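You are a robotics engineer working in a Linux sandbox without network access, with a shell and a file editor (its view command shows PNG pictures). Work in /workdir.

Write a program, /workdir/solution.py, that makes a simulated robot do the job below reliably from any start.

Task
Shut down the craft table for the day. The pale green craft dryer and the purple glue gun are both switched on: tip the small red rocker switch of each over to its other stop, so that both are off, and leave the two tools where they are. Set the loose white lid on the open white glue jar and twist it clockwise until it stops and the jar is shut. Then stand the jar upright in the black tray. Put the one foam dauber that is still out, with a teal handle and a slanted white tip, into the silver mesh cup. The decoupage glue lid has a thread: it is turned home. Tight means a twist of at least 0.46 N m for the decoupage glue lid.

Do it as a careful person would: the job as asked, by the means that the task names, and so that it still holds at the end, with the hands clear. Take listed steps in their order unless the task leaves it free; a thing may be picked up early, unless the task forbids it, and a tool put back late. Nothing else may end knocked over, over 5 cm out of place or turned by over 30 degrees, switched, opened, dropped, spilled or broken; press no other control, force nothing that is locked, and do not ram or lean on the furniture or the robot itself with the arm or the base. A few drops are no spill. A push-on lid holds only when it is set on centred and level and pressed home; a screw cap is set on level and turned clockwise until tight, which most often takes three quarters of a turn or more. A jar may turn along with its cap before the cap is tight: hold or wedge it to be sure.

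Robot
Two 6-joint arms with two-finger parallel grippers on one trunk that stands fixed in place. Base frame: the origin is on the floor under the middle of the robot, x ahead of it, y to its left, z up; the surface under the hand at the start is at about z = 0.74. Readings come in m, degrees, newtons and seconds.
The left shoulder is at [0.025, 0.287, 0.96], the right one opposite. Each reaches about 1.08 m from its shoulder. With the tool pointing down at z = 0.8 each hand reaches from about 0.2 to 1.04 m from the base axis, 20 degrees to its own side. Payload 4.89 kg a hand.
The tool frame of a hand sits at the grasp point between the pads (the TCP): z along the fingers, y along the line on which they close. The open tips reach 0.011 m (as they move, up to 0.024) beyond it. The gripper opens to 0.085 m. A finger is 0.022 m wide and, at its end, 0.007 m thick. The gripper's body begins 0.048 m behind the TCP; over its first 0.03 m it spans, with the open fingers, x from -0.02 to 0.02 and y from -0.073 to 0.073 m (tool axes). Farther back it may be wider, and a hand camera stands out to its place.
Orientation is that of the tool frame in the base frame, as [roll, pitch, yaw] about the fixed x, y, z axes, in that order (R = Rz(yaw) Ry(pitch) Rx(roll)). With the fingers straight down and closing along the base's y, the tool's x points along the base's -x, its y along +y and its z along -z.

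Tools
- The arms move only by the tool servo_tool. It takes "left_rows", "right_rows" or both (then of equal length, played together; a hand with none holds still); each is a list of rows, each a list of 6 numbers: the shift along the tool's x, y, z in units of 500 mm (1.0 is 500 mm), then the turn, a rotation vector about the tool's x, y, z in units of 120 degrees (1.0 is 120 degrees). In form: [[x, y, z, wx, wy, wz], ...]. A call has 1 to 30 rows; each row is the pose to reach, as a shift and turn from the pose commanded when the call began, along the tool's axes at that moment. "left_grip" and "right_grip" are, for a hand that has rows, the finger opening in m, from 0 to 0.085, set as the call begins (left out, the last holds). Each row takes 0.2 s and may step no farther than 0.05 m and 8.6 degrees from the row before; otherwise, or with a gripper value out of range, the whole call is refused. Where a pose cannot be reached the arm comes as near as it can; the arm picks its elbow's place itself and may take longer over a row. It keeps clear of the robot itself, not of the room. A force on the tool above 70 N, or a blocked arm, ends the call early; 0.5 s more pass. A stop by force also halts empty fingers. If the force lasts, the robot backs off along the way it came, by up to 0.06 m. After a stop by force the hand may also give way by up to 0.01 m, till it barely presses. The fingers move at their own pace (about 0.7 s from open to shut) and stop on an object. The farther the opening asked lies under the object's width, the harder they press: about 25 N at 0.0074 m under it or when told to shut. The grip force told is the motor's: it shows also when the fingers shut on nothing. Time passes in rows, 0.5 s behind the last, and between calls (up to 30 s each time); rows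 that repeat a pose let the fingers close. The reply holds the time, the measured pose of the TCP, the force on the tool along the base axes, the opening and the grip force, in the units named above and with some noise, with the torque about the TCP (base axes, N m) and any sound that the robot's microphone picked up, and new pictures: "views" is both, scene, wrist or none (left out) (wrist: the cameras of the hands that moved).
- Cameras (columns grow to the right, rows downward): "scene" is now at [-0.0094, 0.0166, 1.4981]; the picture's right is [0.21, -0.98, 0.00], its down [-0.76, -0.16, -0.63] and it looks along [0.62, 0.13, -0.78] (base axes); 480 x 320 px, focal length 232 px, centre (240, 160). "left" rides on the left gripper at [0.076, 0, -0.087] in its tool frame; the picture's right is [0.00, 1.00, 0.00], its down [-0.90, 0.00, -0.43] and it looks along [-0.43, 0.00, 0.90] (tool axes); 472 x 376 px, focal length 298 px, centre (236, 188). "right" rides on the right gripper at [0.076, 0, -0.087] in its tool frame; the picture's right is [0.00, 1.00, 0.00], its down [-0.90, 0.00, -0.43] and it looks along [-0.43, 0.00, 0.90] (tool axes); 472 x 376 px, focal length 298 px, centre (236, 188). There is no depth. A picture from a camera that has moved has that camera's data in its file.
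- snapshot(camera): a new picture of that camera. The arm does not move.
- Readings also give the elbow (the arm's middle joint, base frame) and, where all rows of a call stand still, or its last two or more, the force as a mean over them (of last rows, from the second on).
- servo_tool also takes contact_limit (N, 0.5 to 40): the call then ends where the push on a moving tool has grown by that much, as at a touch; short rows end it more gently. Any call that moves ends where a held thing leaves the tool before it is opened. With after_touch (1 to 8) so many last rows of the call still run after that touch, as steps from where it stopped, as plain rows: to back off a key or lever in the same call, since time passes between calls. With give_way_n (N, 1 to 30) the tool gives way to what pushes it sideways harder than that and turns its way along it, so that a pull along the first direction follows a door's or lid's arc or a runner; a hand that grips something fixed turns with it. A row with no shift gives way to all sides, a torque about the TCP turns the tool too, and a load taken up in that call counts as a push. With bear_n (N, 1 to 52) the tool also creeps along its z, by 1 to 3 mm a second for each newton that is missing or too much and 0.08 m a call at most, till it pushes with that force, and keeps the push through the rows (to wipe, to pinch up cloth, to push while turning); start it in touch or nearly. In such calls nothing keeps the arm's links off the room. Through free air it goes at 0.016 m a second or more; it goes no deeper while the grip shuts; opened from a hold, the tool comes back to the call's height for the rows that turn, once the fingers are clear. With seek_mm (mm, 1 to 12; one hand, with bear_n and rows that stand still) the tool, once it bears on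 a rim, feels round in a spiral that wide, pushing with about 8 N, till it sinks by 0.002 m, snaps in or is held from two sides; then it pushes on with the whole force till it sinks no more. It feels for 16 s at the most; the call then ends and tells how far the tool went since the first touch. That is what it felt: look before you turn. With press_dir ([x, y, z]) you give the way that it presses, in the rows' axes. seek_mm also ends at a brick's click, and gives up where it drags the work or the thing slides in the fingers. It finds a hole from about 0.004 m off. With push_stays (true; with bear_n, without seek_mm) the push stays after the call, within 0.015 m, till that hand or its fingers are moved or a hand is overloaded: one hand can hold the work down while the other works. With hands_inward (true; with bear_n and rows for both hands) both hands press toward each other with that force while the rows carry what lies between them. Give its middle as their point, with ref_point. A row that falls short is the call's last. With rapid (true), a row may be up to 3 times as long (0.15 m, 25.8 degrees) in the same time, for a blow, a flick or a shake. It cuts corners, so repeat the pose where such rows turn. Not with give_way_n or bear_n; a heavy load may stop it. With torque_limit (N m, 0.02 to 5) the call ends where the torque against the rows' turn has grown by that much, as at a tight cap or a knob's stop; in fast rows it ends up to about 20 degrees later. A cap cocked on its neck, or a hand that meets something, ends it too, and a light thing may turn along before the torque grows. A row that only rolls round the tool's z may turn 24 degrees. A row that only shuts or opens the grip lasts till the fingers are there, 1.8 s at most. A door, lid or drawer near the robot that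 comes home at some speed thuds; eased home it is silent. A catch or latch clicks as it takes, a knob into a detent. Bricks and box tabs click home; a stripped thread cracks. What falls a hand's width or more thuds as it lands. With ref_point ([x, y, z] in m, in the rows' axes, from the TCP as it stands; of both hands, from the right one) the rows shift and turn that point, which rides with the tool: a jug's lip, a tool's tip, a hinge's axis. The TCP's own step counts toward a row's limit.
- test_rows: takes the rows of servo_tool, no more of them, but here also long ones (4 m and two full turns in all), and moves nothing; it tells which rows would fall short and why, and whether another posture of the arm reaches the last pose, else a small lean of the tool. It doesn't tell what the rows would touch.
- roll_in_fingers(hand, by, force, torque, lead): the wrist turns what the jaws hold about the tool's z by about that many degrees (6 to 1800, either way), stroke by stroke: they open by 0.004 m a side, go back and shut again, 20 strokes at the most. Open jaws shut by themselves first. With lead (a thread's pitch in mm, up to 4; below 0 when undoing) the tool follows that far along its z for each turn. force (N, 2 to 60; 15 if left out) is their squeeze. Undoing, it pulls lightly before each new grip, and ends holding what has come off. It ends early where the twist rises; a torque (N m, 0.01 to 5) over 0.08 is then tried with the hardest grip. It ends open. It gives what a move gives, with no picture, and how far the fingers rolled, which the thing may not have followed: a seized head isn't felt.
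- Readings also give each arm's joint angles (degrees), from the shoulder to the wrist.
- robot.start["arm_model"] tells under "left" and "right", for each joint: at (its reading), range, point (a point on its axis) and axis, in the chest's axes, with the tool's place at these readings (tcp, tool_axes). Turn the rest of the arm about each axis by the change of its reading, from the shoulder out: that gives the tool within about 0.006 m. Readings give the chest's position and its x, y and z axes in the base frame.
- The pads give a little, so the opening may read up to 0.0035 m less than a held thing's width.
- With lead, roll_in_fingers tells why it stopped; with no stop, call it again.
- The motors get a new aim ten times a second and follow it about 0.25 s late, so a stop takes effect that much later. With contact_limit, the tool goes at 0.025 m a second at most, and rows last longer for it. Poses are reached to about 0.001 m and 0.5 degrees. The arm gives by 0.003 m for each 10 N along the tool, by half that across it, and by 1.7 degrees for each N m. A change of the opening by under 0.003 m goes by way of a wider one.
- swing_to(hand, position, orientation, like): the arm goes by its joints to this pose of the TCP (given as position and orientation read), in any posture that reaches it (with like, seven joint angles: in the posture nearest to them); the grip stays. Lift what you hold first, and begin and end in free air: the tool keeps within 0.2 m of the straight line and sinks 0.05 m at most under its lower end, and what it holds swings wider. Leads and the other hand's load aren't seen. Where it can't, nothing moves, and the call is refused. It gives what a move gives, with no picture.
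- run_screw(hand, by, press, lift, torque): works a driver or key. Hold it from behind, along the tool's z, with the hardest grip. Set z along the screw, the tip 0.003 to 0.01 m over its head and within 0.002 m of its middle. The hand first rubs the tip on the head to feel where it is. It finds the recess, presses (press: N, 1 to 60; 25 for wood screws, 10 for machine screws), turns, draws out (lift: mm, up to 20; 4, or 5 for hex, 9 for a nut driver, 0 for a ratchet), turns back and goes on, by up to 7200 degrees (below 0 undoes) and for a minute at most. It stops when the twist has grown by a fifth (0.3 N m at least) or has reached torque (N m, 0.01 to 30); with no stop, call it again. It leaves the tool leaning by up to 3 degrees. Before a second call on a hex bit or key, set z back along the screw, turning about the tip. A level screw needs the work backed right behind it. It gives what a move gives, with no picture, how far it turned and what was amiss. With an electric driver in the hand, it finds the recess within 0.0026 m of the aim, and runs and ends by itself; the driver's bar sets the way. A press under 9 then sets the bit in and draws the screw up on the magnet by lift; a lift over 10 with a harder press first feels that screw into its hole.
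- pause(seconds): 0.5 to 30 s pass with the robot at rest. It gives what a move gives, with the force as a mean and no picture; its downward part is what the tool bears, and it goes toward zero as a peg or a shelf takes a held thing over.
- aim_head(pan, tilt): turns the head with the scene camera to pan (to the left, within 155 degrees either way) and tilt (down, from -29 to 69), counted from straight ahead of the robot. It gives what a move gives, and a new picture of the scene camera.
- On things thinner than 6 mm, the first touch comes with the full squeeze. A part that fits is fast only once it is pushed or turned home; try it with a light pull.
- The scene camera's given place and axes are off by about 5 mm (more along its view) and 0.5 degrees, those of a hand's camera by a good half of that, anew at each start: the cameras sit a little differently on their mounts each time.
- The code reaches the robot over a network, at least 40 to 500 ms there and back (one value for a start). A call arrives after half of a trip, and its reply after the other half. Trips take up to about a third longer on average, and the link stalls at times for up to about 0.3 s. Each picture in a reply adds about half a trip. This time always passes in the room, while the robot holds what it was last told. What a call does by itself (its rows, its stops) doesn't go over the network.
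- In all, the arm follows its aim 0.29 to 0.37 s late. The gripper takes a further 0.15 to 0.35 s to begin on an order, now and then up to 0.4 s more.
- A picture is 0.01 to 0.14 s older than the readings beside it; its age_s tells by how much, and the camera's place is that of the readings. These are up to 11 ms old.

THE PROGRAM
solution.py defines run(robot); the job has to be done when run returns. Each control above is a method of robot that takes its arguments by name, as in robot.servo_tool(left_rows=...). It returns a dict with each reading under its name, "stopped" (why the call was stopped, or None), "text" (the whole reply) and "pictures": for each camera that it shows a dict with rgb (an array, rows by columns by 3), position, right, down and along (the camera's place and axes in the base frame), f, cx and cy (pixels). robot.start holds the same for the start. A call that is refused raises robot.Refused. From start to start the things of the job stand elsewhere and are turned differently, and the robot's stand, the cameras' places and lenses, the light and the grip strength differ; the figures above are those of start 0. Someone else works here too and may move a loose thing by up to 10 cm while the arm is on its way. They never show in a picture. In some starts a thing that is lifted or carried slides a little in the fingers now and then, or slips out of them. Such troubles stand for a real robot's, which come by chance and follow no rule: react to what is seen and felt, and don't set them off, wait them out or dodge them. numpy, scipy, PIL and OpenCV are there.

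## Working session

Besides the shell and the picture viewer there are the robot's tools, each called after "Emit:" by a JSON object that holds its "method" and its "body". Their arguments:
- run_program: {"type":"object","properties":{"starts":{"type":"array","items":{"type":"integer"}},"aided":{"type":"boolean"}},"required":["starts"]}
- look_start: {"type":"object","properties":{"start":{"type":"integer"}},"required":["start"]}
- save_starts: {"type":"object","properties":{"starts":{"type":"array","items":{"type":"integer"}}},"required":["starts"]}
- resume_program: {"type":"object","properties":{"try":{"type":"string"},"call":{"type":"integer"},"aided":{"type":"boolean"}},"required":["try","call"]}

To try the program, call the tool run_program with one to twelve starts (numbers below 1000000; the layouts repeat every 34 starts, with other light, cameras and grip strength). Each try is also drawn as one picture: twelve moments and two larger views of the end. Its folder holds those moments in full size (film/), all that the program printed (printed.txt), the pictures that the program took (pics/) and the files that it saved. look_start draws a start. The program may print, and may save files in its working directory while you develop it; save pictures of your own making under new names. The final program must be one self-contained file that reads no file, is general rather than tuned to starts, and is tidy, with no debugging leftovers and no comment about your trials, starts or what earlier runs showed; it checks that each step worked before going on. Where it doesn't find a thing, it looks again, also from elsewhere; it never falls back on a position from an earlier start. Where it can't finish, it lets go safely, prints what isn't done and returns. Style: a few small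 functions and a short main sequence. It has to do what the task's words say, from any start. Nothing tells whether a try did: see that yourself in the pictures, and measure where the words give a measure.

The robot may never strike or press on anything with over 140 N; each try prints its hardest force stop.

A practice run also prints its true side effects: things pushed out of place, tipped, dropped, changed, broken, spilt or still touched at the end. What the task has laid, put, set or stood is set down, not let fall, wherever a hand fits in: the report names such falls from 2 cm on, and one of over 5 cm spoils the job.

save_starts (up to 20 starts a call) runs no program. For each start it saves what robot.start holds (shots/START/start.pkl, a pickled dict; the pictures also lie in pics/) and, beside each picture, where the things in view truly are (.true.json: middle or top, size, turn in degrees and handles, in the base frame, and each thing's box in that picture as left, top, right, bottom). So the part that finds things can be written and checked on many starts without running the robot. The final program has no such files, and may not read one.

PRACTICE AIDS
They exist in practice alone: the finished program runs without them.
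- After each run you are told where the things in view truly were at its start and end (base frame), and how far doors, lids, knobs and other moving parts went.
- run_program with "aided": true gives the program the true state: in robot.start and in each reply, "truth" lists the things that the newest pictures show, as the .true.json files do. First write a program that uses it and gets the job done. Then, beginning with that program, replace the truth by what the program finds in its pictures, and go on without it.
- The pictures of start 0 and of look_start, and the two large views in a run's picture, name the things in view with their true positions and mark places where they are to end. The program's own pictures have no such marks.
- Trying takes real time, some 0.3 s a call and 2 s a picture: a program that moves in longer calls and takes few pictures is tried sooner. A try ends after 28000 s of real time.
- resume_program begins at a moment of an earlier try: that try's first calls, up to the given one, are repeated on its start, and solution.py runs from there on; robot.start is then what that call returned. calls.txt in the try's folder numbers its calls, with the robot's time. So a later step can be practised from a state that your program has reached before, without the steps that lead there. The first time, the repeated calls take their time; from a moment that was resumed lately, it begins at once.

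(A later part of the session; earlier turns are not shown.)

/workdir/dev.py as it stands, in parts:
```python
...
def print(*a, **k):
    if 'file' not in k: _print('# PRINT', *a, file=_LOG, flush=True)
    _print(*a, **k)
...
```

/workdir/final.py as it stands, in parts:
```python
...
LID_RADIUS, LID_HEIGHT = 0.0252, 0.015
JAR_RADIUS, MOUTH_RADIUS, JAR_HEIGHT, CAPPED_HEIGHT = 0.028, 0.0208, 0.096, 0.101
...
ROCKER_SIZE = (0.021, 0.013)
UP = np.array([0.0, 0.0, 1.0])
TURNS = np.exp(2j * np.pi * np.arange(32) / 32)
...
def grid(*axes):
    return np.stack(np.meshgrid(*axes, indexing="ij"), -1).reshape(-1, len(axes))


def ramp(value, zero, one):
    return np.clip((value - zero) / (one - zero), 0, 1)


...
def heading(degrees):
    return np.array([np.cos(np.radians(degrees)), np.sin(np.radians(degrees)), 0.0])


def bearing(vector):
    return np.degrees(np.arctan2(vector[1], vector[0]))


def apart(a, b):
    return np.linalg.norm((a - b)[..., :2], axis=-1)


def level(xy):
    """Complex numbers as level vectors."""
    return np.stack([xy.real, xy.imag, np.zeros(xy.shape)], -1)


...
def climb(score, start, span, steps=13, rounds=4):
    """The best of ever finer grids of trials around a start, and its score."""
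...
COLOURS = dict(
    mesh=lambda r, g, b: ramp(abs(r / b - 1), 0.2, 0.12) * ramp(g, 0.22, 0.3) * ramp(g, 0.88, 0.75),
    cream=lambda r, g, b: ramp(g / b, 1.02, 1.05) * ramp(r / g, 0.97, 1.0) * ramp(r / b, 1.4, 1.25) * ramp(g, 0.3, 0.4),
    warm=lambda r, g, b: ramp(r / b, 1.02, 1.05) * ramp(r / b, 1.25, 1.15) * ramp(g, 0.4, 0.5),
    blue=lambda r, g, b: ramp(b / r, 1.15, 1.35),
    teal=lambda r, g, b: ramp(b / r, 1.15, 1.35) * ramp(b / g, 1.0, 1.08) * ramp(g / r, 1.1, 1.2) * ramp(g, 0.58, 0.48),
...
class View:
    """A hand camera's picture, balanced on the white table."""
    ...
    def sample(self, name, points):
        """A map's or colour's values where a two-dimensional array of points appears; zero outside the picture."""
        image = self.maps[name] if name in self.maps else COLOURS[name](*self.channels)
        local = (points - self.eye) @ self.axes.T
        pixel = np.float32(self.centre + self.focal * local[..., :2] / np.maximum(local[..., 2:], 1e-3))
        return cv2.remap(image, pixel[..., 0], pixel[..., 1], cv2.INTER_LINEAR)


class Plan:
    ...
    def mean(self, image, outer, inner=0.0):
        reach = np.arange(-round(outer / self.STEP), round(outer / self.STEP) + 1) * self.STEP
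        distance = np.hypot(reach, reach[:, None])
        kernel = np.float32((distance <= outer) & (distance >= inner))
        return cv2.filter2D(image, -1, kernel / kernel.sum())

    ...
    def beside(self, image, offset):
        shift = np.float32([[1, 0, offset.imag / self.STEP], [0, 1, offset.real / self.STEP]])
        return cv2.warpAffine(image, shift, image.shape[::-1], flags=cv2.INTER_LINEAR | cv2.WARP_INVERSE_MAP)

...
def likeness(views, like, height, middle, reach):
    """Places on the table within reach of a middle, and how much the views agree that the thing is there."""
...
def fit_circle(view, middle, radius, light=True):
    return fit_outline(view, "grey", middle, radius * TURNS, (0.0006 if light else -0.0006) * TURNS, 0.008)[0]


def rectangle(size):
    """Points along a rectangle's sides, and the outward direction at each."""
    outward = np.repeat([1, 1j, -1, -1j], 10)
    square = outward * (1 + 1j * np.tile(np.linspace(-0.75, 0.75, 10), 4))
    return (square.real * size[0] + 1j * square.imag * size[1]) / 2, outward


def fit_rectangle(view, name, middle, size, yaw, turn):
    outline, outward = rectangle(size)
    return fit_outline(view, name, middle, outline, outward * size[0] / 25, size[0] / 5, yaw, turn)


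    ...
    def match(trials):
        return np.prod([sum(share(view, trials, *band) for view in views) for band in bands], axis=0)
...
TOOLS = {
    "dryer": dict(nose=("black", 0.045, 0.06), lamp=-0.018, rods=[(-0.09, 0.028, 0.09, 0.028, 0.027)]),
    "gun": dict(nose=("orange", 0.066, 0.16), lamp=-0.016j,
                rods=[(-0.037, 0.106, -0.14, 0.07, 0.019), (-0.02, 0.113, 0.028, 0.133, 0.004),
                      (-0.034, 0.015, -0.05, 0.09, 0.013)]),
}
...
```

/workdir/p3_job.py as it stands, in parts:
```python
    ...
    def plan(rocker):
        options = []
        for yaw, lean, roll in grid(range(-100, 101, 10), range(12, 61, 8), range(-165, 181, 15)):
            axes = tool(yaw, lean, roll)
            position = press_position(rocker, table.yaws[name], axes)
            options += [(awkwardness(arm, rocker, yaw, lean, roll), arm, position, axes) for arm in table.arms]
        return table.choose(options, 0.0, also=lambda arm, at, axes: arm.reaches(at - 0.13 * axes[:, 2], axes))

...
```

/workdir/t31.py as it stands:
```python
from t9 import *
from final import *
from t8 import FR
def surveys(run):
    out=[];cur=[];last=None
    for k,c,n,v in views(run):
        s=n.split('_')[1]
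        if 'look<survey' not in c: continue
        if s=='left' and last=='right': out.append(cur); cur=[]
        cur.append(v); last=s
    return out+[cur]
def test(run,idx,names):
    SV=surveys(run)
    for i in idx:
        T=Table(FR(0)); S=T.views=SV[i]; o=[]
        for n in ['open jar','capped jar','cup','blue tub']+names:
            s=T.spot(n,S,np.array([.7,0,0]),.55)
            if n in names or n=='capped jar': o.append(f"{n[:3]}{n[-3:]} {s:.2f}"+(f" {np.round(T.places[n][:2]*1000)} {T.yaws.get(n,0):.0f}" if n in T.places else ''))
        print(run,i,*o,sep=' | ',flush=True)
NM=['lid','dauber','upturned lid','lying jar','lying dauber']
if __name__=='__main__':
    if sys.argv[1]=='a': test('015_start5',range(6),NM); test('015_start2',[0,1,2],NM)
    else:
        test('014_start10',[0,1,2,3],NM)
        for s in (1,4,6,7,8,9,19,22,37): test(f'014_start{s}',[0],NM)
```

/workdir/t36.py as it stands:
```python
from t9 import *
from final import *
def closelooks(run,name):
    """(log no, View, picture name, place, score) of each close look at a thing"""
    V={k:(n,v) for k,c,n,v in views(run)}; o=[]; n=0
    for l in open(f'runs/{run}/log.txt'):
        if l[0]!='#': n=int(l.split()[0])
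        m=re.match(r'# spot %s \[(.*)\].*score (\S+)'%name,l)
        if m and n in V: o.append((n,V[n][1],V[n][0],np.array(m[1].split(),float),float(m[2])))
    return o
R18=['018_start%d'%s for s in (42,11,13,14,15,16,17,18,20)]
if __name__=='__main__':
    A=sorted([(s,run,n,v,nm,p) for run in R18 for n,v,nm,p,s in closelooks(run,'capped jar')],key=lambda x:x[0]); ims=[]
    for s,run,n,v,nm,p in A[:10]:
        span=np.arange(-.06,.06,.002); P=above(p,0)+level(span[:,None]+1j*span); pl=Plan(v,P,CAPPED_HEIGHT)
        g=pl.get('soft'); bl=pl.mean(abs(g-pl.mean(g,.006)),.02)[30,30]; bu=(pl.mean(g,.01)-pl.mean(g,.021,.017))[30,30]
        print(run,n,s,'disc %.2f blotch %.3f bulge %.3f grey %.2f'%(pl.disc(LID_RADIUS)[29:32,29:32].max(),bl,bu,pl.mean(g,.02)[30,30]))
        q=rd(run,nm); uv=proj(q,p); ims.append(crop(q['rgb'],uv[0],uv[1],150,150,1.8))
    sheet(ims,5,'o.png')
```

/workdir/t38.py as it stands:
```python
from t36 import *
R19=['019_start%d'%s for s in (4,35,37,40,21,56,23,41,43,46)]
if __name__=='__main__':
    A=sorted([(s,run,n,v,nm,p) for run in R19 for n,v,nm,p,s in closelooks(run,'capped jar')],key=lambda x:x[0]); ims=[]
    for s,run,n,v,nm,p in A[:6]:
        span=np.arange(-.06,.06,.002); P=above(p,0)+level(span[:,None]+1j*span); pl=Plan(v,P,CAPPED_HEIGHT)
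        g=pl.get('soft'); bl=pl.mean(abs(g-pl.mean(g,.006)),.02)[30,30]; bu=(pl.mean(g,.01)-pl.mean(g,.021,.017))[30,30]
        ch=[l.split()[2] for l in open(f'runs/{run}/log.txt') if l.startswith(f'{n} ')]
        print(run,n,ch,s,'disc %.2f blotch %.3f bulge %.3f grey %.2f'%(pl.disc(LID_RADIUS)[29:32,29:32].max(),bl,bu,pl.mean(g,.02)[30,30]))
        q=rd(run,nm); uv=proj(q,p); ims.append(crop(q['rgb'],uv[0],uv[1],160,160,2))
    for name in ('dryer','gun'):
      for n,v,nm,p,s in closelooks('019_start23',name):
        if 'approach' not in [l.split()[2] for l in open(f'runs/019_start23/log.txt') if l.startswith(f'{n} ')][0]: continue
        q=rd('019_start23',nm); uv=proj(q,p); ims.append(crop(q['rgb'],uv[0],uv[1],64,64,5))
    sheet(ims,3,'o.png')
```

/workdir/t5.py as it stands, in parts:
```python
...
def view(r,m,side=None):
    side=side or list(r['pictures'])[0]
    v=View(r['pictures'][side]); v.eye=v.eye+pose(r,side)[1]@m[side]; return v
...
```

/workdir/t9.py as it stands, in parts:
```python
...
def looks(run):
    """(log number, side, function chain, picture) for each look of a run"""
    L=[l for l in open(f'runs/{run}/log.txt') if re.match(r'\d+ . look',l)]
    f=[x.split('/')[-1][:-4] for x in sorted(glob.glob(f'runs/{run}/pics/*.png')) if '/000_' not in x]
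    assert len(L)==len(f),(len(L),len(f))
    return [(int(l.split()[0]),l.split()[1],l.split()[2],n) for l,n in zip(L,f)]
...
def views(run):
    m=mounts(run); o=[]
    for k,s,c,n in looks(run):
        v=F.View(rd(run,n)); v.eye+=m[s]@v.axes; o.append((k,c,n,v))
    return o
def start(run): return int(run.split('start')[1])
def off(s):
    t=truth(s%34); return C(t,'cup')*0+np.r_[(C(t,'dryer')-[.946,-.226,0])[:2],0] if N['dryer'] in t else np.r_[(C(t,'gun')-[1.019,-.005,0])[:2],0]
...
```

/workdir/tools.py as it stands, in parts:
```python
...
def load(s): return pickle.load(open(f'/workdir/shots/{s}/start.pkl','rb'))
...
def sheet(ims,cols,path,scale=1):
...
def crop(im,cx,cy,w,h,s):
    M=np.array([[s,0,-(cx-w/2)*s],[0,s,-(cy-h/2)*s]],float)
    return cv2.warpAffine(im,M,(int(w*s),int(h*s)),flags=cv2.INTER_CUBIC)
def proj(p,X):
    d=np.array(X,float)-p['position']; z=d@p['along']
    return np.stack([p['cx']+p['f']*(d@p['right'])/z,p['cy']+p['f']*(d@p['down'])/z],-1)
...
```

View /workdir/o.png

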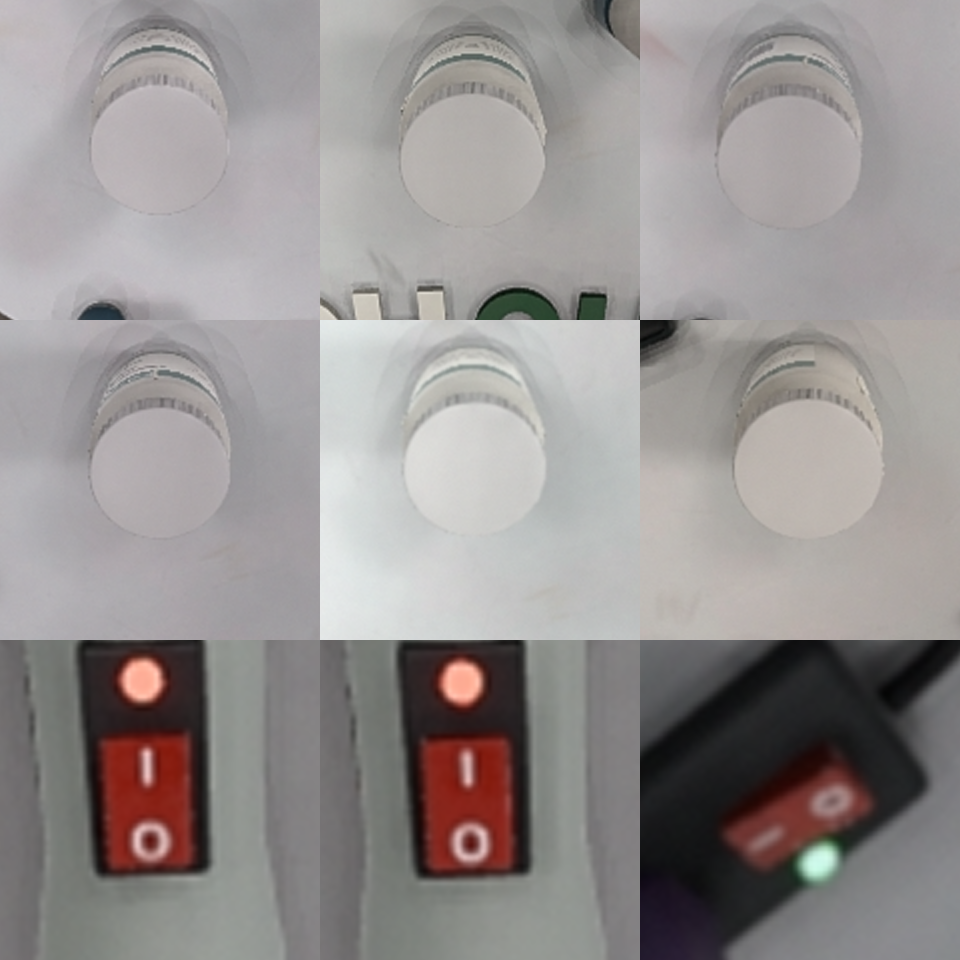

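```bash
cd /workdir && cat > t39.py <<'E'
from t38 import *
import pickle,os
if not os.path.exists('/tmp/cl.pkl'):
    D={}
    for nm in ('capped jar','open jar','lid','dryer','gun'):
        D[nm]=[(run,n,pn,v.eye,p,s) for run in R18+R19 for n,v,pn,p,s in closelooks(run,nm)]
    pickle.dump(D,open('/tmp/cl.pkl','wb'))
D=pickle.load(open('/tmp/cl.pkl','rb'))
def get(e):
    v=View(rd(e[0],e[2])); v.eye=e[3]; return v
if __name__=='__main__':
    print({k:len(v) for k,v in D.items()})
    for e in sorted(D['capped jar'],key=lambda e:e[5])[:4]:
        v=get(e); c=fit_circle(v,e[4],LID_RADIUS); far=np.exp(1j*np.radians(bearing(c-v.eye)+np.linspace(-60,60,40)))
        rs=LID_RADIUS+np.arange(-.004,.0041,.0005)
        print(e[0],e[1],e[5],(c-e[4])[:2]*1000); print(np.round(1000*v.sample('grey',c+level(rs[:,None]*far)).mean(1)).astype(int))
        print('  noise',np.std(v.sample('grey',c+level(np.arange(.002,.015,.0005)[:,None]*far))))
E
python3 t39.py
```

```text
{'capped jar': 96, 'open jar': 19, 'lid': 20, 'dryer': 20, 'gun': 19}
019_start35 84 0.25 [-0.76  0.84]
[956 955 954 953 953 949 940 928 924 936 944 945 944 943 943 944 946]
  noise 0.01144372
019_start43 137 0.3 [ 1.21 -0.84]
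[927 927 926 917 905 899 894 898 901 901 901 901 900 901 902 901 901]
  noise 0.004476045
019_start23 197 0.33 [ 3.4  -1.06]
[913 913 912 904 887 876 877 883 887 888 888 889 889 889 890 890 890]
  noise 0.0074449624
018_start16 84 0.44 [1.8 0.1]
[1015 1014 1013 1013 1012 1003  983  972  972  973  975  975  975  975  976  977  978]
  noise 0.009155464
```

```bash
cd /workdir && cat > t40.py <<'E'
from t39 import *
def edges(v,c):
    o=[]
    for a in (0,90,180,270):
        far=np.exp(1j*np.radians(bearing(c-v.eye)+a+np.linspace(-20,20,20)))
        rs=LID_RADIUS+np.arange(-.005,.0051,.00025)
        g=v.sample('grey',c+level(rs[:,None]*far)).mean(1); d=g[:-2]-g[2:]; i=d.argmax()
        o.append(f'{(rs[i+1]-LID_RADIUS)*1000:5.1f}({d[i]*1000:3.0f})')
    return o
for e in sorted(D['capped jar'],key=lambda e:e[5])[:14]+D['capped jar'][::9]:
    v=get(e); c=fit_circle(v,e[4],LID_RADIUS)
    print(e[0],e[1],e[5],np.round((c-e[4])[:2]*1000,1),*edges(v,c),'dist %.3f'%np.linalg.norm(c-v.eye))
E
python3 t40.py
```

```text
019_start35 84 0.25 [-0.8  0.8]  -0.7( 25)  -1.7( 13)  -0.5( 79)   0.0( 71) dist 0.214
019_start43 137 0.3 [ 1.2 -0.8]  -2.5( 10)  -1.2( 78)   0.3( 96)  -0.2( 68) dist 0.203
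019_start23 197 0.33 [ 3.4 -1.1]  -2.2( 18)  -1.5( 49)   0.3( 85)  -0.7( 41) dist 0.202
018_start16 84 0.44 [1.8 0.1]  -1.2( 18)  -1.5( 57)   0.0( 74)   0.0( 68) dist 0.207
018_start17 100 0.45 [ 3.1 -0.3]  -1.5( 14)  -0.2(198)   0.0(183)   0.3(157) dist 0.212
019_start35 137 0.45 [ 1.4 -0.9]  -2.0( 29)  -0.2( 50)   0.3(106)  -1.5( 63) dist 0.210
019_start4 131 0.47 [ 1.7 -0.9]  -1.5(  9)  -0.5( 44)   0.0( 76)  -0.7( 39) dist 0.209
018_start13 89 0.48 [0.5 0.6]  -1.2( 22)  -1.2( 72)   0.0(128)   0.0( 65) dist 0.217
018_start14 142 0.48 [2.  0.3]  -2.0( 18)  -1.7( 59)  -0.2(114)   0.0( 76) dist 0.208
018_start17 96 0.48 [2.1 1.1]  -1.2( 24)  -1.0( 23)   0.0(111)   0.0( 80) dist 0.212
018_start15 135 0.49 [ 2.1 -0.9]  -2.2( 35)  -0.5(141)   0.3(141)  -1.5(110) dist 0.200
019_start21 138 0.49 [1.3 0.5]  -2.2( 23)  -1.5( 45)   0.3(113)  -0.2( 76) dist 0.197
018_start16 138 0.5 [ 2.2 -0.6]  -1.7( 20)  -1.5( 73)  -0.2(123)  -0.2( 71) dist 0.202
019_start4 140 0.5 [-1.9 -0.6]  -1.7(  4)  -1.7( 21)   0.0( 63)   0.0( 29) dist 0.205
018_start42 77 0.75 [1.3 1.3]  -0.7( 44)  -0.5(120)  -0.5(146)  -0.2(153) dist 0.211
018_start11 186 0.62 [ 0.8 -1. ]  -1.5( 29)   0.0( 77)  -0.2(151)  -2.0(104) dist 0.203
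018_start14 88 0.72 [ 1.6 -1.8]  -1.5( 25)  -0.2(196)   0.0(149)   0.3(193) dist 0.212
018_start16 84 0.44 [1.8 0.1]  -1.2( 18)  -1.5( 57)   0.0( 74)   0.0( 68) dist 0.207
018_start18 78 0.69 [0.7 0. ]  -1.2( 23)  -0.7( 69)   0.0(112)  -0.5( 73) dist 0.213
018_start20 145 0.84 [ 0.6 -0.4]  -0.7( 20)   0.0(302)  -0.2(135)   0.3(279) dist 0.238
019_start35 137 0.45 [ 1.4 -0.9]  -2.0( 29)  -0.2( 50)   0.3(106)  -1.5( 63) dist 0.210
019_start40 91 0.58 [ 1.4 -0.5]  -1.5( 17)   0.0(154)   0.3(228)   0.0(245) dist 0.209
019_start56 86 0.84 [-0.7 -0.5]  -0.5(147)  -0.5( 86)  -0.5(105)  -0.5( 78) dist 0.215
019_start41 75 0.69 [-0.  -0.1]  -0.5( 76)  -1.0( 42)  -0.2( 77)  -0.7( 53) dist 0.209
019_start43 147 0.84 [ 0.6 -0.2]  -0.2( 94)   0.0(309)  -0.2(183)   0.0(239) dist 0.236
```

```bash
cd /workdir && cat > t41.py <<'E'
from t39 import *
def mk(R,offs=(-0.006,-0.002,0.002),lo=.002,hi=.015,power=3):
    def like(plan):
        grey = plan.get("soft")
        blotches = plan.mean(abs(grey - plan.mean(grey, 0.006)), 0.02)
        bulge = plan.mean(grey, 0.01) - plan.mean(grey, 0.021, 0.017)
        flat = ramp(blotches, 0.02, 0.008) * ramp(bulge, 0.045, 0.015)
        total=0
        for turn in TURNS:
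            core, inner, outer = (plan.beside(grey, (R + e) * turn) for e in offs)
            crisp = ramp(abs(inner - outer) - abs(core - inner), lo, hi)
            total += np.maximum(ramp(inner - outer, 0.01, 0.06), crisp)
        return (total/32) ** power * flat * ramp(plan.mean(grey, 0.02), 0.7, 0.85)
    return like
V={'now':mk(.0252),'243':mk(.0243),'238':mk(.0238),'243n':mk(.0243,(-.0045,-.0015,.0015)),'243s':mk(.0243,lo=.001,hi=.01)}
if __name__=='__main__':
  for nm,h,E in (('capped jar',CAPPED_HEIGHT,sorted(D['capped jar'],key=lambda e:e[5])[:40]),('lid',LID_HEIGHT,D['lid']),('open jar',CAPPED_HEIGHT,D['open jar'])):
    R={k:[] for k in V}; Fl={k:[] for k in V}
    for e in E:
        v=get(e); p=e[4]
        for k,like in V.items():
            P,S=likeness([v],like,h,p,.14); d=apart(P,p)
            R[k].append((S*(d<.012)).max()); Fl[k].append((S*(d>.04)).max())
    for k in V: print(nm,k,'at',np.sort(R[k])[:7] if nm[0]!='o' else np.sort(R[k])[::-1][:3],'elsewhere',np.sort(Fl[k])[::-1][:6])
E
python3 t41.py
```

```text
capped jar now at [0.26 0.31 0.32 0.44 0.46 0.48 0.48] elsewhere [0.39 0.31 0.3  0.3  0.27 0.27]
capped jar 243 at [0.44 0.5  0.58 0.59 0.6  0.62 0.62] elsewhere [0.37 0.27 0.27 0.26 0.24 0.24]
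capped jar 238 at [0.49 0.51 0.57 0.58 0.59 0.6  0.61] elsewhere [0.26 0.25 0.23 0.22 0.22 0.22]
capped jar 243n at [0.38 0.44 0.45 0.46 0.47 0.51 0.57] elsewhere [0.24 0.2  0.19 0.18 0.18 0.18]
capped jar 243s at [0.58 0.58 0.62 0.63 0.66 0.68 0.68] elsewhere [0.39 0.37 0.35 0.35 0.33 0.33]
lid now at [0.72 0.84 0.84 0.84 0.84 0.84 0.84] elsewhere [0.31 0.24 0.24 0.22 0.2  0.19]
lid 243 at [0.76 0.84 0.84 0.84 0.84 0.84 0.84] elsewhere [0.36 0.33 0.3  0.24 0.23 0.22]
lid 238 at [0.84 0.84 0.84 0.84 0.84 0.84 0.84] elsewhere [0.37 0.28 0.28 0.25 0.25 0.23]
lid 243n at [0.72 0.84 0.84 0.84 0.84 0.84 0.84] elsewhere [0.2  0.16 0.15 0.14 0.13 0.13]
lid 243s at [0.76 0.84 0.84 0.84 0.84 0.84 0.84] elsewhere [0.43 0.38 0.36 0.32 0.31 0.3 ]
open jar now at [0. 0. 0.] elsewhere [0.42 0.41 0.39 0.34 0.31 0.31]
open jar 243 at [0. 0. 0.] elsewhere [0.39 0.36 0.31 0.3  0.28 0.27]
open jar 238 at [0. 0. 0.] elsewhere [0.41 0.33 0.28 0.27 0.26 0.26]
open jar 243n at [0. 0. 0.] elsewhere [0.33 0.27 0.25 0.25 0.24 0.19]
open jar 243s at [0. 0. 0.] elsewhere [0.46 0.44 0.4  0.35 0.34 0.33]
```

```bash
cd /workdir && cat > t42.py <<'E'
from t41 import *
from t31 import surveys
# consistency of fits
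for R in (.0252,.0243,.024):
    out=[];o2=[]
    for run in R18+R19:
        oj=[e for e in D['open jar'] if e[0]==run][-1]; m=fit_circle(get(oj),oj[4],MOUTH_RADIUS,light=False)
        e=[e for e in D['capped jar'] if e[0]==run and e[1]>oj[1]][0]; v=get(e); c=fit_circle(v,e[4],R)
        f=heading(bearing(c-v.eye)); out.append([(c-m)@f,(c-m)@np.cross(UP,f)])
        e=[e for e in D['lid'] if e[0]==run][0]; v=get(e); c=fit_circle(v,e[4],R); f=heading(bearing(c-v.eye))
        t=np.array([.66,-.02,0])+off(start(run)); o2.append([(c-t)@f,(c-t)@np.cross(UP,f)])
    print(R,'capped-mouth',np.mean(out,0)*1000,np.std(out,0)*1000,'lid-truth',np.median(o2,0)*1000,np.std(o2,0)*1000)
W={'now':V['now'],'240':mk(.024)}
for run in R19[:7]+['018_start11']:
    for i,S in enumerate(surveys(run)):
        o=[]
        for h in (LID_HEIGHT,CAPPED_HEIGHT):
            for k,like in W.items():
                P,sc=likeness(S,like,h,np.array([.7,0,0]),.55); sc*=P[...,0]>.25; top=P[np.unravel_index(sc.argmax(),sc.shape)]
                o.append(f'{k} {sc.max():.2f}/{(sc*(apart(P,top)>.05)).max():.2f}')
        print(run,i,*o,flush=True)
E
python3 t42.py
```

```text
0.0252 capped-mouth [0.6 0.6] [0.8 0.9] lid-truth [-0.  -0.2] [0.4 0.3]
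0.0243 capped-mouth [0.3 0.5] [0.8 0.9] lid-truth [ 0.1 -0.1] [0.4 0.3]
0.024 capped-mouth [-0.1  0.4] [1.  0.9] lid-truth [ 0.  -0.1] [0.4 0.3]
019_start4 0 now 0.89/0.42 240 0.95/0.39 now 0.24/0.21 240 0.20/0.18
019_start4 1 now 0.92/0.42 240 0.96/0.37 now 0.30/0.24 240 0.27/0.20
019_start4 2 now 0.42/0.23 240 0.35/0.21 now 0.97/0.29 240 0.97/0.25
019_start35 0 now 0.95/0.43 240 0.97/0.40 now 0.32/0.21 240 0.28/0.20
019_start35 1 now 0.45/0.23 240 0.40/0.19 now 0.94/0.31 240 0.94/0.27
019_start37 0 now 0.95/0.49 240 0.95/0.42 now 0.30/0.21 240 0.32/0.19
019_start40 0 now 0.79/0.46 240 0.82/0.39 now 0.20/0.17 240 0.21/0.18
019_start21 0 now 0.72/0.49 240 0.73/0.43 now 0.24/0.23 240 0.21/0.18
019_start56 0 now 0.80/0.49 240 0.87/0.42 now 0.20/0.19 240 0.20/0.19
019_start23 0 now 0.96/0.47 240 0.97/0.41 now 0.20/0.19 240 0.19/0.18
019_start23 1 now 0.95/0.36 240 0.97/0.30 now 0.22/0.20 240 0.24/0.22
018_start11 0 now 0.96/0.45 240 0.97/0.40 now 0.21/0.18 240 0.18/0.17
018_start11 1 now 0.46/0.22 240 0.42/0.17 now 0.89/0.30 240 0.95/0.26
```

```bash
cd /workdir && cat > t43.py <<'E'
from t39 import *
TR={'dryer':np.array([.946,-.226,0]),'gun':np.array([1.019,-.005,0])}
def yawof(run,n,name):
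    k=0
    for l in open(f'runs/{run}/log.txt'):
        if l[0]!='#': k=int(l.split()[0])
        m=re.match(r'# spot %s \[.*\] (-?\d*) score'%name,l)
        if m and k==n: return float(m[1] or 0)
if __name__=='__main__':
  ims=[]
  for name in TR:
    for e in D[name]:
        v=get(e); yaw=yawof(e[0],e[1],name); t=TR[name]+off(start(e[0])); c=fit_rectangle(v,'rocker',e[4],ROCKER_SIZE,yaw,0)[0]
        print(name,e[0],e[1],yaw,'spot',np.round((e[4]-t)[:2]*1000,1),'fit',np.round((c-t)[:2]*1000,1))
        span=np.arange(-.02,.02,.0004); P=e[4]+level(span[:,None]+1j*span)
        im=np.uint8(255*v.sample('rocker',P).clip(0,1)); im=np.dstack([im]*3).copy()
        for q in rectangle(ROCKER_SIZE)[0]*np.exp(1j*np.radians(yaw))+complex(*(c-e[4])[:2]): im[int(round((q.real+.02)/.0004)),int(round((q.imag+.02)/.0004))]=(255,0,0)
        ims.append(cv2.resize(im,None,fx=1.3,fy=1.3,interpolation=0))
  sheet(ims,10,'o.png')
E
python3 t43.py
```

```text
dryer 018_start42 36 9.0 spot [-1.5 -0.6] fit [ 0.8 -0. ]
dryer 018_start11 37 10.0 spot [-2.9 -0.1] fit [-2.1  0.8]
dryer 018_start13 36 10.0 spot [-1.4 -0.7] fit [ 3.  -0.5]
dryer 018_start14 34 11.0 spot [-2.8 -0.4] fit [-1.8  0.4]
dryer 018_start15 35 11.0 spot [-1.5 -0.4] fit [-0.7  0.3]
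dryer 018_start16 35 10.0 spot [-2.4 -0.4] fit [-1.1  0.2]
dryer 018_start17 37 9.0 spot [-2.8  0.7] fit [-1.1  1.2]
dryer 018_start18 36 8.0 spot [-3.   0.1] fit [-1.7  0.1]
dryer 018_start20 34 11.0 spot [-3.8  0.1] fit [-3.1  0.5]
dryer 019_start4 36 9.0 spot [-3.5 -0.4] fit [-1.8 -0.5]
dryer 019_start35 36 8.0 spot [-1.8 -0.6] fit [-0.1 -0.2]
dryer 019_start37 36 11.0 spot [-2.9  0.1] fit [-2.4  0.4]
dryer 019_start40 37 9.0 spot [-2.5 -0.2] fit [-0.7  0.1]
dryer 019_start21 35 9.0 spot [-2.7  0.1] fit [-1.4  0.6]
dryer 019_start56 37 7.0 spot [-3.9 -1.1] fit [-3.8 -0.9]
dryer 019_start23 36 8.0 spot [-0.5 -1.1] fit [ 4.1 -0.7]
dryer 019_start23 81 8.0 spot [-1.2 -0.9] fit [-1.2 -0.6]
dryer 019_start41 35 7.0 spot [-3.9  1. ] fit [-1.8  1.4]
dryer 019_start43 35 9.0 spot [-2.4 -0.5] fit [-2.   0.2]
dryer 019_start46 35 9.0 spot [-3.6 -0.3] fit [-1.3  0.6]
gun 018_start42 49 -3.0 spot [ 1.4 -4.3] fit [-0.1  0.5]
gun 018_start11 51 0.0 spot [-1.9  2.4] fit [-2.4 -1.9]
gun 018_start13 50 -2.0 spot [ 0.5 -2.4] fit [-2.9  2.4]
gun 018_start14 49 -3.0 spot [ 2.4 -5.8] fit [-1. -1.]
gun 018_start15 49 -1.0 spot [ 1.1 -2.5] fit [-2.5  0.6]
gun 018_start16 48 -4.0 spot [ 1.1 -7.8] fit [-1.5 -3. ]
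gun 018_start17 51 0.0 spot [-0.8  2.6] fit [-1.6 -2. ]
gun 018_start18 50 -3.0 spot [ 1.2 -7.7] fit [-2.  -2.9]
gun 018_start20 49 2.0 spot [-0.8  5.4] fit [-1.7  0.6]
gun 019_start4 51 -2.0 spot [ 0.  -4.1] fit [-1.9  0.7]
gun 019_start35 49 -2.0 spot [ 1.4 -2.1] fit [-0.5  2.7]
gun 019_start37 51 -4.0 spot [ 1.3 -8. ] fit [-2.8 -3.2]
gun 019_start40 50 -1.0 spot [ 0.5 -0.3] fit [-0.6 -4.8]
gun 019_start21 48 -2.0 spot [ 0.1 -3. ] fit [-0.5  1.7]
gun 019_start56 51 -4.0 spot [ 0.8 -8.1] fit [-1.6 -5.3]
gun 019_start23 96 1.0 spot [0.6 2.4] fit [-0.6 -2.4]
gun 019_start41 50 -1.0 spot [-0.6  1.8] fit [-2.2 -3. ]
gun 019_start43 48 1.0 spot [-0.5  3.6] fit [-1.2 -1. ]
gun 019_start46 50 -5.0 spot [ 2.7 -8. ] fit [-1.6 -3.2]
```

View /workdir/o.png

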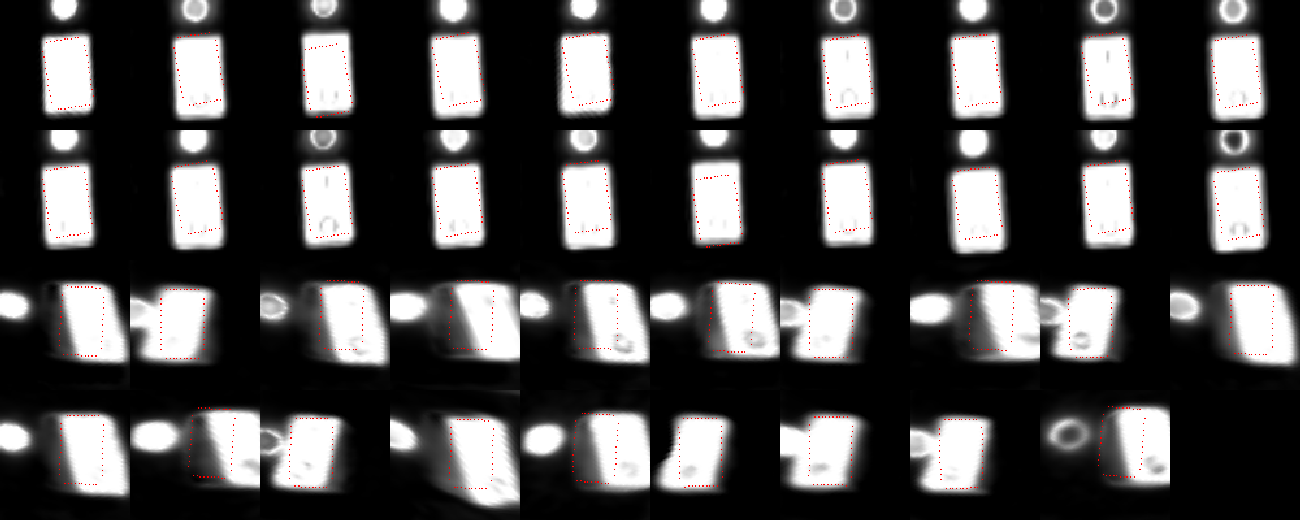

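```bash
cd /workdir && cat > t44.py <<'E'
from t43 import *
ims=[]
for run in ('019_start23','019_start4'):
  t=TR['gun']+off(start(run))+[0,-.008,.754]; T={}
  for l in open(f'runs/{run}/calls.txt'): pass
  for k,c,n,v in views(run):
    q=rd(run,n); uv=proj(q,t); d=np.linalg.norm(t-v.eye)
    if 20<uv[0]<450 and 20<uv[1]<300 and d<.5 and k<140:
        w=int(.07*298/d); im=crop(q['rgb'],uv[0],uv[1],w,w,150/w); im=cv2.resize(im,(150,150)); cv2.putText(im,f'{run[9:]}:{k}',(2,14),0,.5,(255,255,0),1); ims.append(im)
sheet(ims,8,'o.png')
E
python3 t44.py; sed -n '1,3p;34,36p;60,62p;78,80p;96,97p' runs/019_start23/calls.txt | cut -c1-150
```

```text
1 2.3 s servo_tool
2 3.9 s servo_tool
3 7.1 s servo_tool
34 61.6 s servo_tool
35 96.0 s servo_tool
36 97.0 s servo_tool
60 141.8 s servo_tool
61 142.8 s servo_tool
62 146.8 s servo_tool
78 175.0 s servo_tool
79 209.4 s servo_tool
80 210.6 s servo_tool
96 247.4 s servo_tool
97 250.6 s servo_tool
```

View /workdir/o.png

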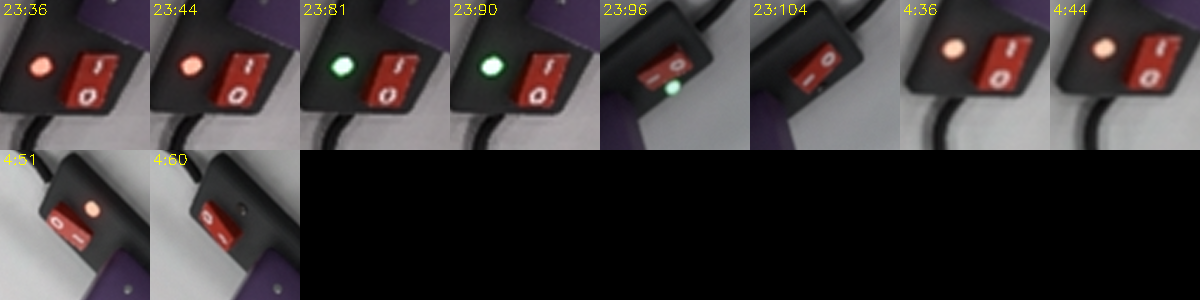

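```bash
cd /workdir && cat > t45.py <<'E'
from t43 import *
import final as F
F.COLOURS['l_or']=lambda r,g,b: cv2.erode(np.minimum(r-b,g/2),np.ones((3,3)))
F.COLOURS['l_gr']=lambda r,g,b: cv2.erode(np.minimum(2*(g-r),g/2),np.ones((3,3)))
F.COLOURS['l_g2']=lambda r,g,b: np.minimum(2*(g-r),g/2)
for name in TR:
  on=[];offs=[]
  for e in D[name]:
    run=e[0]; yaw=yawof(run,e[1],name); lk=[x for x in looks(run) if x[0]>e[1]][0]
    t=TR[name]+off(start(run))+e[4]*UP; lamp=t+level(TOOLS[name]['lamp']*np.exp(1j*np.radians(yaw))+np.outer(np.linspace(0,.009,7),TURNS))
    a=get(e); b=View(rd(run,lk[3]))
    on.append([a.sample(k,lamp).max() for k in ('l_or','l_gr','l_g2')]); offs.append([b.sample(k,lamp).max() for k in ('l_or','l_gr','l_g2')])
  print(name,'before\n',np.array(on).T,'\nafter\n',np.array(offs).T)
V={k:v for k,c,n,v in views('019_start23')}
t=TR['gun']+off(23)+[0,0,.754]; lamp=t+level(-.016j+np.outer(np.linspace(0,.009,7),TURNS))
for k in (44,81,90,96,104): print(k,[V[k].sample(m,lamp).max().round(2) for m in ('l_or','l_gr','l_g2')])
E
python3 t45.py
```

```text
dryer before
 [[ 0.52  0.41  0.43  0.59  0.56  0.58  0.28  0.54  0.29  0.37  0.56  0.57  0.34  0.49  0.41  0.56  0.57  0.53  0.46  0.23]
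 [ 0.04  0.06  0.02  0.04  0.06  0.05  0.04  0.04  0.07  0.02 -0.    0.08  0.02  0.07 -0.03 -0.01 -0.02  0.05  0.02  0.04]
 [ 0.06  0.08  0.06  0.08  0.08  0.08  0.06  0.07  0.08  0.05  0.04  0.09  0.05  0.09  0.01  0.03  0.03  0.07  0.06  0.06]] 
after
 [[ 0.07  0.09  0.08  0.09  0.1   0.09  0.1   0.09  0.09  0.29  0.07  0.16  0.25  0.17  0.09  0.56  0.09  0.1   0.08  0.11]
 [ 0.09  0.07  0.07  0.08  0.07  0.02  0.06  0.08  0.03  0.02  0.05  0.05  0.07  0.09  0.09 -0.03  0.01  0.05  0.03  0.07]
 [ 0.09  0.08  0.09  0.1   0.09  0.04  0.07  0.11  0.06  0.05  0.07  0.07  0.08  0.1   0.09  0.03  0.04  0.06  0.07  0.08]]
gun before
 [[ 0.48  0.42  0.37  0.52  0.5   0.46  0.33  0.47  0.31  0.36  0.52  0.51  0.27  0.42  0.45  0.26  0.5   0.37  0.21]
 [ 0.   -0.01 -0.01 -0.02 -0.   -0.01 -0.02 -0.01 -0.02 -0.01 -0.01 -0.01 -0.03 -0.02 -0.02  0.56 -0.02 -0.01 -0.02]
 [ 0.01 -0.01 -0.   -0.01 -0.   -0.01 -0.01 -0.01  0.01 -0.   -0.   -0.01 -0.02 -0.01 -0.01  0.63 -0.02  0.   -0.01]] 
after
 [[ 0.06  0.15  0.03  0.05  0.04  0.05  0.09  0.05  0.02  0.06  0.05  0.05  0.17  0.05  0.07  0.16  0.21  0.2   0.08]
 [ 0.   -0.    0.01  0.    0.01  0.   -0.01 -0.    0.01 -0.01 -0.   -0.01  0.01  0.   -0.01  0.01 -0.01 -0.   -0.01]
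 [ 0.01  0.01  0.02  0.01  0.01  0.01  0.    0.01  0.02 -0.    0.   -0.01  0.02  0.01  0.    0.02  0.01  0.01 -0.  ]]
44 [np.float32(0.49), np.float32(-0.06), np.float32(-0.03)]
81 [np.float32(0.07), np.float32(0.36), np.float32(0.55)]
90 [np.float32(0.06), np.float32(0.29), np.float32(0.5)]
96 [np.float32(0.25), np.float32(0.58), np.float32(0.62)]
104 [np.float32(0.18), np.float32(0.01), np.float32(0.02)]
```

```bash
cd /workdir && cat > t46.py <<'E'
from t43 import *
def fit_rocker(view,middle,yaw,L,W,h,tilt,m=.0025,name='rocker'):
    along,across=grid(np.linspace(-1,1,23)*(L/2+m),np.linspace(-1,1,15)*(W/2+m)).T
    inside=(abs(along)<L/2)&(abs(across)<W/2)
    pts=middle+level((along+1j*across)*np.exp(1j*np.radians(yaw)))+(h+tilt*along)[:,None]*UP
    w=np.where(inside,1,-1)
    best,s=climb(lambda t:(view.sample(name,pts+level(t@[[1],[1j]])).clip(0,1)-.5)@w,[0,0],[.012,.012],13)
    return middle+[*best,0]
if __name__=='__main__':
  for name in TR:
    E=[(get(e),yawof(e[0],e[1],name),TR[name]+off(start(e[0])),e[4]) for e in D[name]]
    for v,*_ in E: v.maps['rocker']=COLOURS['rocker'](*v.channels)
    for h in (0,.001,.002,.003):
      for tilt in (0,.176):
        err=np.array([(fit_rocker(v,p,yaw,.024,.015,h,tilt)-t)[:2]*1000 for v,yaw,t,p in E])
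        print(name,h,tilt,'mean',err.mean(0),'std',err.std(0),'max',abs(err).max(0))
E
python3 t46.py
```

```text
dryer 0 0 mean [0.54 0.15] std [0.51 0.59] max [1.47 1.47]
dryer 0 0.176 mean [0.27 0.12] std [0.52 0.58] max [1.16 1.47]
dryer 0.001 0 mean [0.08 0.16] std [0.51 0.58] max [1.03 1.53]
dryer 0.001 0.176 mean [-0.21  0.15] std [0.57 0.58] max [1.71 1.47]
dryer 0.002 0 mean [-0.39  0.16] std [0.5  0.57] max [1.49 1.47]
dryer 0.002 0.176 mean [-0.68  0.15] std [0.58 0.56] max [2.09 1.5 ]
dryer 0.003 0 mean [-0.86  0.17] std [0.54 0.55] max [2.06 1.5 ]
dryer 0.003 0.176 mean [-1.13  0.16] std [0.58 0.56] max [2.62 1.5 ]
gun 0 0 mean [-0.42  2.12] std [0.95 4.25] max [2.31 7.46]
gun 0 0.176 mean [-0.73  2.03] std [0.93 4.3 ] max [2.56 6.78]
gun 0.001 0 mean [-0.52  1.5 ] std [0.8  2.93] max [2.15 5.87]
gun 0.001 0.176 mean [-0.78  1.44] std [0.77 2.92] max [2.34 5.16]
gun 0.002 0 mean [-0.51  0.92] std [0.68 1.81] max [2.06 4.31]
gun 0.002 0.176 mean [-0.81  0.88] std [0.72 1.81] max [2.18 3.65]
gun 0.003 0 mean [-0.61  0.28] std [0.7  1.61] max [1.84 3.15]
gun 0.003 0.176 mean [-0.85  0.3 ] std [0.73 1.53] max [2.09 3.62]
```

```bash
cd /workdir && cat > t47.py <<'E'
from t46 import *
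import final as F
name='gun'
E=[(get(e),yawof(e[0],e[1],name),TR[name]+off(start(e[0])),e[4]) for e in D[name]]
for v,*_ in E: v.maps['rocker']=COLOURS['rocker'](*v.channels)
for L,W in ((.024,.015),(.024,.018),(.022,.013)):
  for h in (.0025,.0035):
    err=np.array([(fit_rocker(v,p,yaw,L,W,h,.176)-t)[:2]*1000 for v,yaw,t,p in E])
    print(L,W,h,'mean',err.mean(0),'std',err.std(0),'max',abs(err).max(0))
err=np.array([(fit_rocker(v,p,yaw,.024,.015,.003,.176)-t)[:2]*1000 for v,yaw,t,p in E])
print(np.c_[err,[(v.eye-p)*1000 for v,_,_,p in E]].round(1))
ims=[]
for name,h,hl in (('dryer',0.0005,0),('gun',.003,0)):
  for e in D[name]:
    run=e[0]; yaw=yawof(run,e[1],name); v=get(e); c=fit_rocker(v,e[4],yaw,.024,.015,h,.176)
    lk=[x for x in looks(run) if x[0]>e[1]][0]; b=View(rd(run,lk[3])); b.eye+=v.eye-View(rd(run,e[2])).eye
    span=np.arange(-.012,.012,.0004); P=c+level((TOOLS[name]['lamp']+span[:,None]+1j*span)*np.exp(1j*np.radians(yaw)))+hl*UP
    row=[]
    for w in (v,b):
        w.maps['g']=w.channels[1]; im=np.dstack([np.uint8(200*w.sample('g',P).clip(0,1.25))]*3).copy(); im[30,:,0]=255; im[:,30,0]=255; row.append(im)
    ims.append(np.hstack(row))
sheet(ims,10,'o.png')
E
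python3 t47.py
```

```text
0.024 0.015 0.0025 mean [-0.88  0.6 ] std [0.7  1.49] max [2.15 2.9 ]
0.024 0.015 0.0035 mean [-0.86  0.02] std [0.78 1.88] max [2.22 4.21]
0.024 0.018 0.0025 mean [-0.81  0.47] std [0.67 1.47] max [2.12 2.84]
0.024 0.018 0.0035 mean [-0.85 -0.1 ] std [0.76 1.79] max [2.12 3.77]
0.022 0.013 0.0025 mean [-1.    0.74] std [0.61 1.54] max [2.09 3.15]
0.022 0.013 0.0035 mean [-1.    0.15] std [0.69 1.96] max [2.31 4.46]
[[  -0.2   -0.3  -41.7 -202.1  136.1]
 [  -2.1    0.7   25.7  205.6  153.9]
 [  -1.6    1.5  -45.7 -213.3  138. ]
 [   0.2   -1.2  -11.9 -227.1  107.7]
 [  -1.5    1.9  -40.4 -203.7  134.1]
 [  -0.9   -2.4    2.1 -199.   144.4]
 [  -1.1    1.2   23.3  201.5  150.4]
 [  -0.4   -1.8    8.  -222.5  114.2]
 [  -1.5    3.6   25.3  197.9  153. ]
 [  -2.    -0.4  -45.8 -200.   133.1]
 [  -0.3    2.1  -45.  -207.8  139.5]
 [  -1.1    0.2    5.7 -213.9  115.2]
 [   0.    -1.9   30.   200.2  153.5]
 [  -1.4   -0.5  -85.7 -202.5   97.3]
 [  -0.2   -0.4   29.1 -193.5  149.8]
 [   0.1    0.1   27.   193.3  152. ]
 [  -1.4   -0.2   28.2  206.1  150.2]
 [  -0.7    1.9   21.7  206.5  152.1]
 [   0.1    1.6   24.  -190.9  155.1]]
```

View /workdir/o.png

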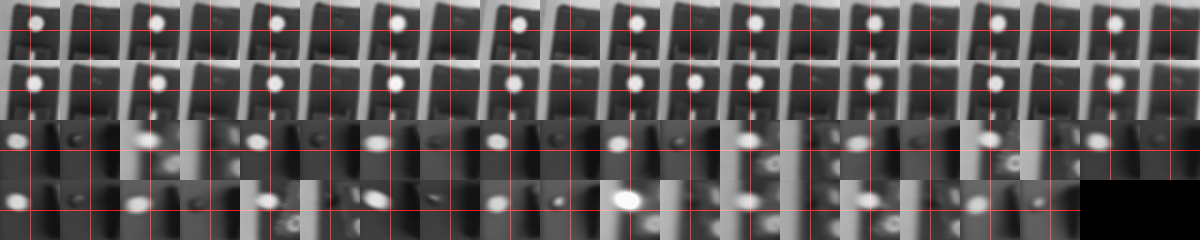

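```bash
cd /workdir && cat > t48.py <<'E'
from t46 import *
import final as F
F.COLOURS['a']=lambda r,g,b: ramp(np.maximum(r-b,g-r),.05,.15)*ramp(g,.35,.6)
F.COLOURS['b']=lambda r,g,b: ramp(cv2.dilate(np.maximum(r-b,g-r),np.ones((5,5))),.08,.2)*ramp(g,.5,.8)
F.COLOURS['g']=lambda r,g,b: ramp(g,.5,.8)
LP={'dryer':(-.0207+.002j,0),'gun':(-.0035-.019j,-.001)}
for name,h in (('dryer',0.0005),('gun',.0028)):
  on=[];of=[]
  for e in D[name]:
    run=e[0]; yaw=yawof(run,e[1],name); v=get(e); c=fit_rocker(v,e[4],yaw,.024,.015,h,.176)
    lk=[x for x in looks(run) if x[0]>e[1]][0]; b=View(rd(run,lk[3])); b.eye+=v.eye-View(rd(run,e[2])).eye
    P=c+level(LP[name][0]*np.exp(1j*np.radians(yaw))+np.outer(np.sqrt(np.linspace(0,1,8))*.004,TURNS))+LP[name][1]*UP
    on.append([v.sample(k,P).mean() for k in 'abg']); of.append([b.sample(k,P).mean() for k in 'abg'])
  print(name,'\n',np.array(on).T,'\n',np.array(of).T)
E
python3 t48.py
```

```text
dryer 
 [[0.69 0.78 0.72 0.81 0.65 0.79 0.83 0.81 0.78 0.87 0.79 0.78 0.8  0.83 0.83 0.82 0.8  0.83 0.77 0.92]
 [0.58 0.65 0.61 0.69 0.59 0.67 0.68 0.65 0.67 0.72 0.66 0.67 0.66 0.7  0.69 0.67 0.67 0.69 0.64 0.77]
 [0.58 0.65 0.61 0.69 0.59 0.67 0.68 0.65 0.67 0.72 0.66 0.67 0.66 0.7  0.69 0.67 0.67 0.69 0.64 0.77]] 
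 [[0.   0.   0.   0.   0.   0.   0.   0.   0.   0.   0.   0.   0.   0.   0.   0.81 0.   0.   0.   0.  ]
 [0.   0.   0.   0.   0.   0.   0.   0.   0.   0.   0.   0.   0.   0.   0.   0.67 0.   0.   0.   0.  ]
 [0.   0.   0.   0.   0.   0.   0.   0.   0.   0.   0.   0.   0.   0.   0.   0.67 0.   0.   0.   0.  ]]
gun 
 [[0.78 0.96 0.82 0.92 0.81 0.9  0.94 0.93 0.84 0.92 0.83 0.92 0.9  0.9  0.93 0.97 0.97 0.93 0.92]
 [0.66 0.88 0.72 0.82 0.7  0.75 0.86 0.79 0.81 0.79 0.71 0.79 0.81 0.8  0.75 0.97 0.88 0.85 0.77]
 [0.66 0.88 0.72 0.82 0.7  0.75 0.86 0.79 0.81 0.79 0.71 0.79 0.81 0.8  0.75 0.97 0.88 0.85 0.77]] 
 [[0.   0.   0.   0.   0.   0.   0.   0.   0.   0.   0.   0.   0.   0.   0.   0.   0.   0.   0.  ]
 [0.   0.   0.   0.   0.   0.   0.   0.   0.   0.   0.   0.   0.   0.   0.   0.   0.   0.   0.  ]
 [0.   0.05 0.   0.   0.   0.02 0.07 0.   0.18 0.   0.   0.   0.05 0.02 0.23 0.08 0.04 0.05 0.24]]
```

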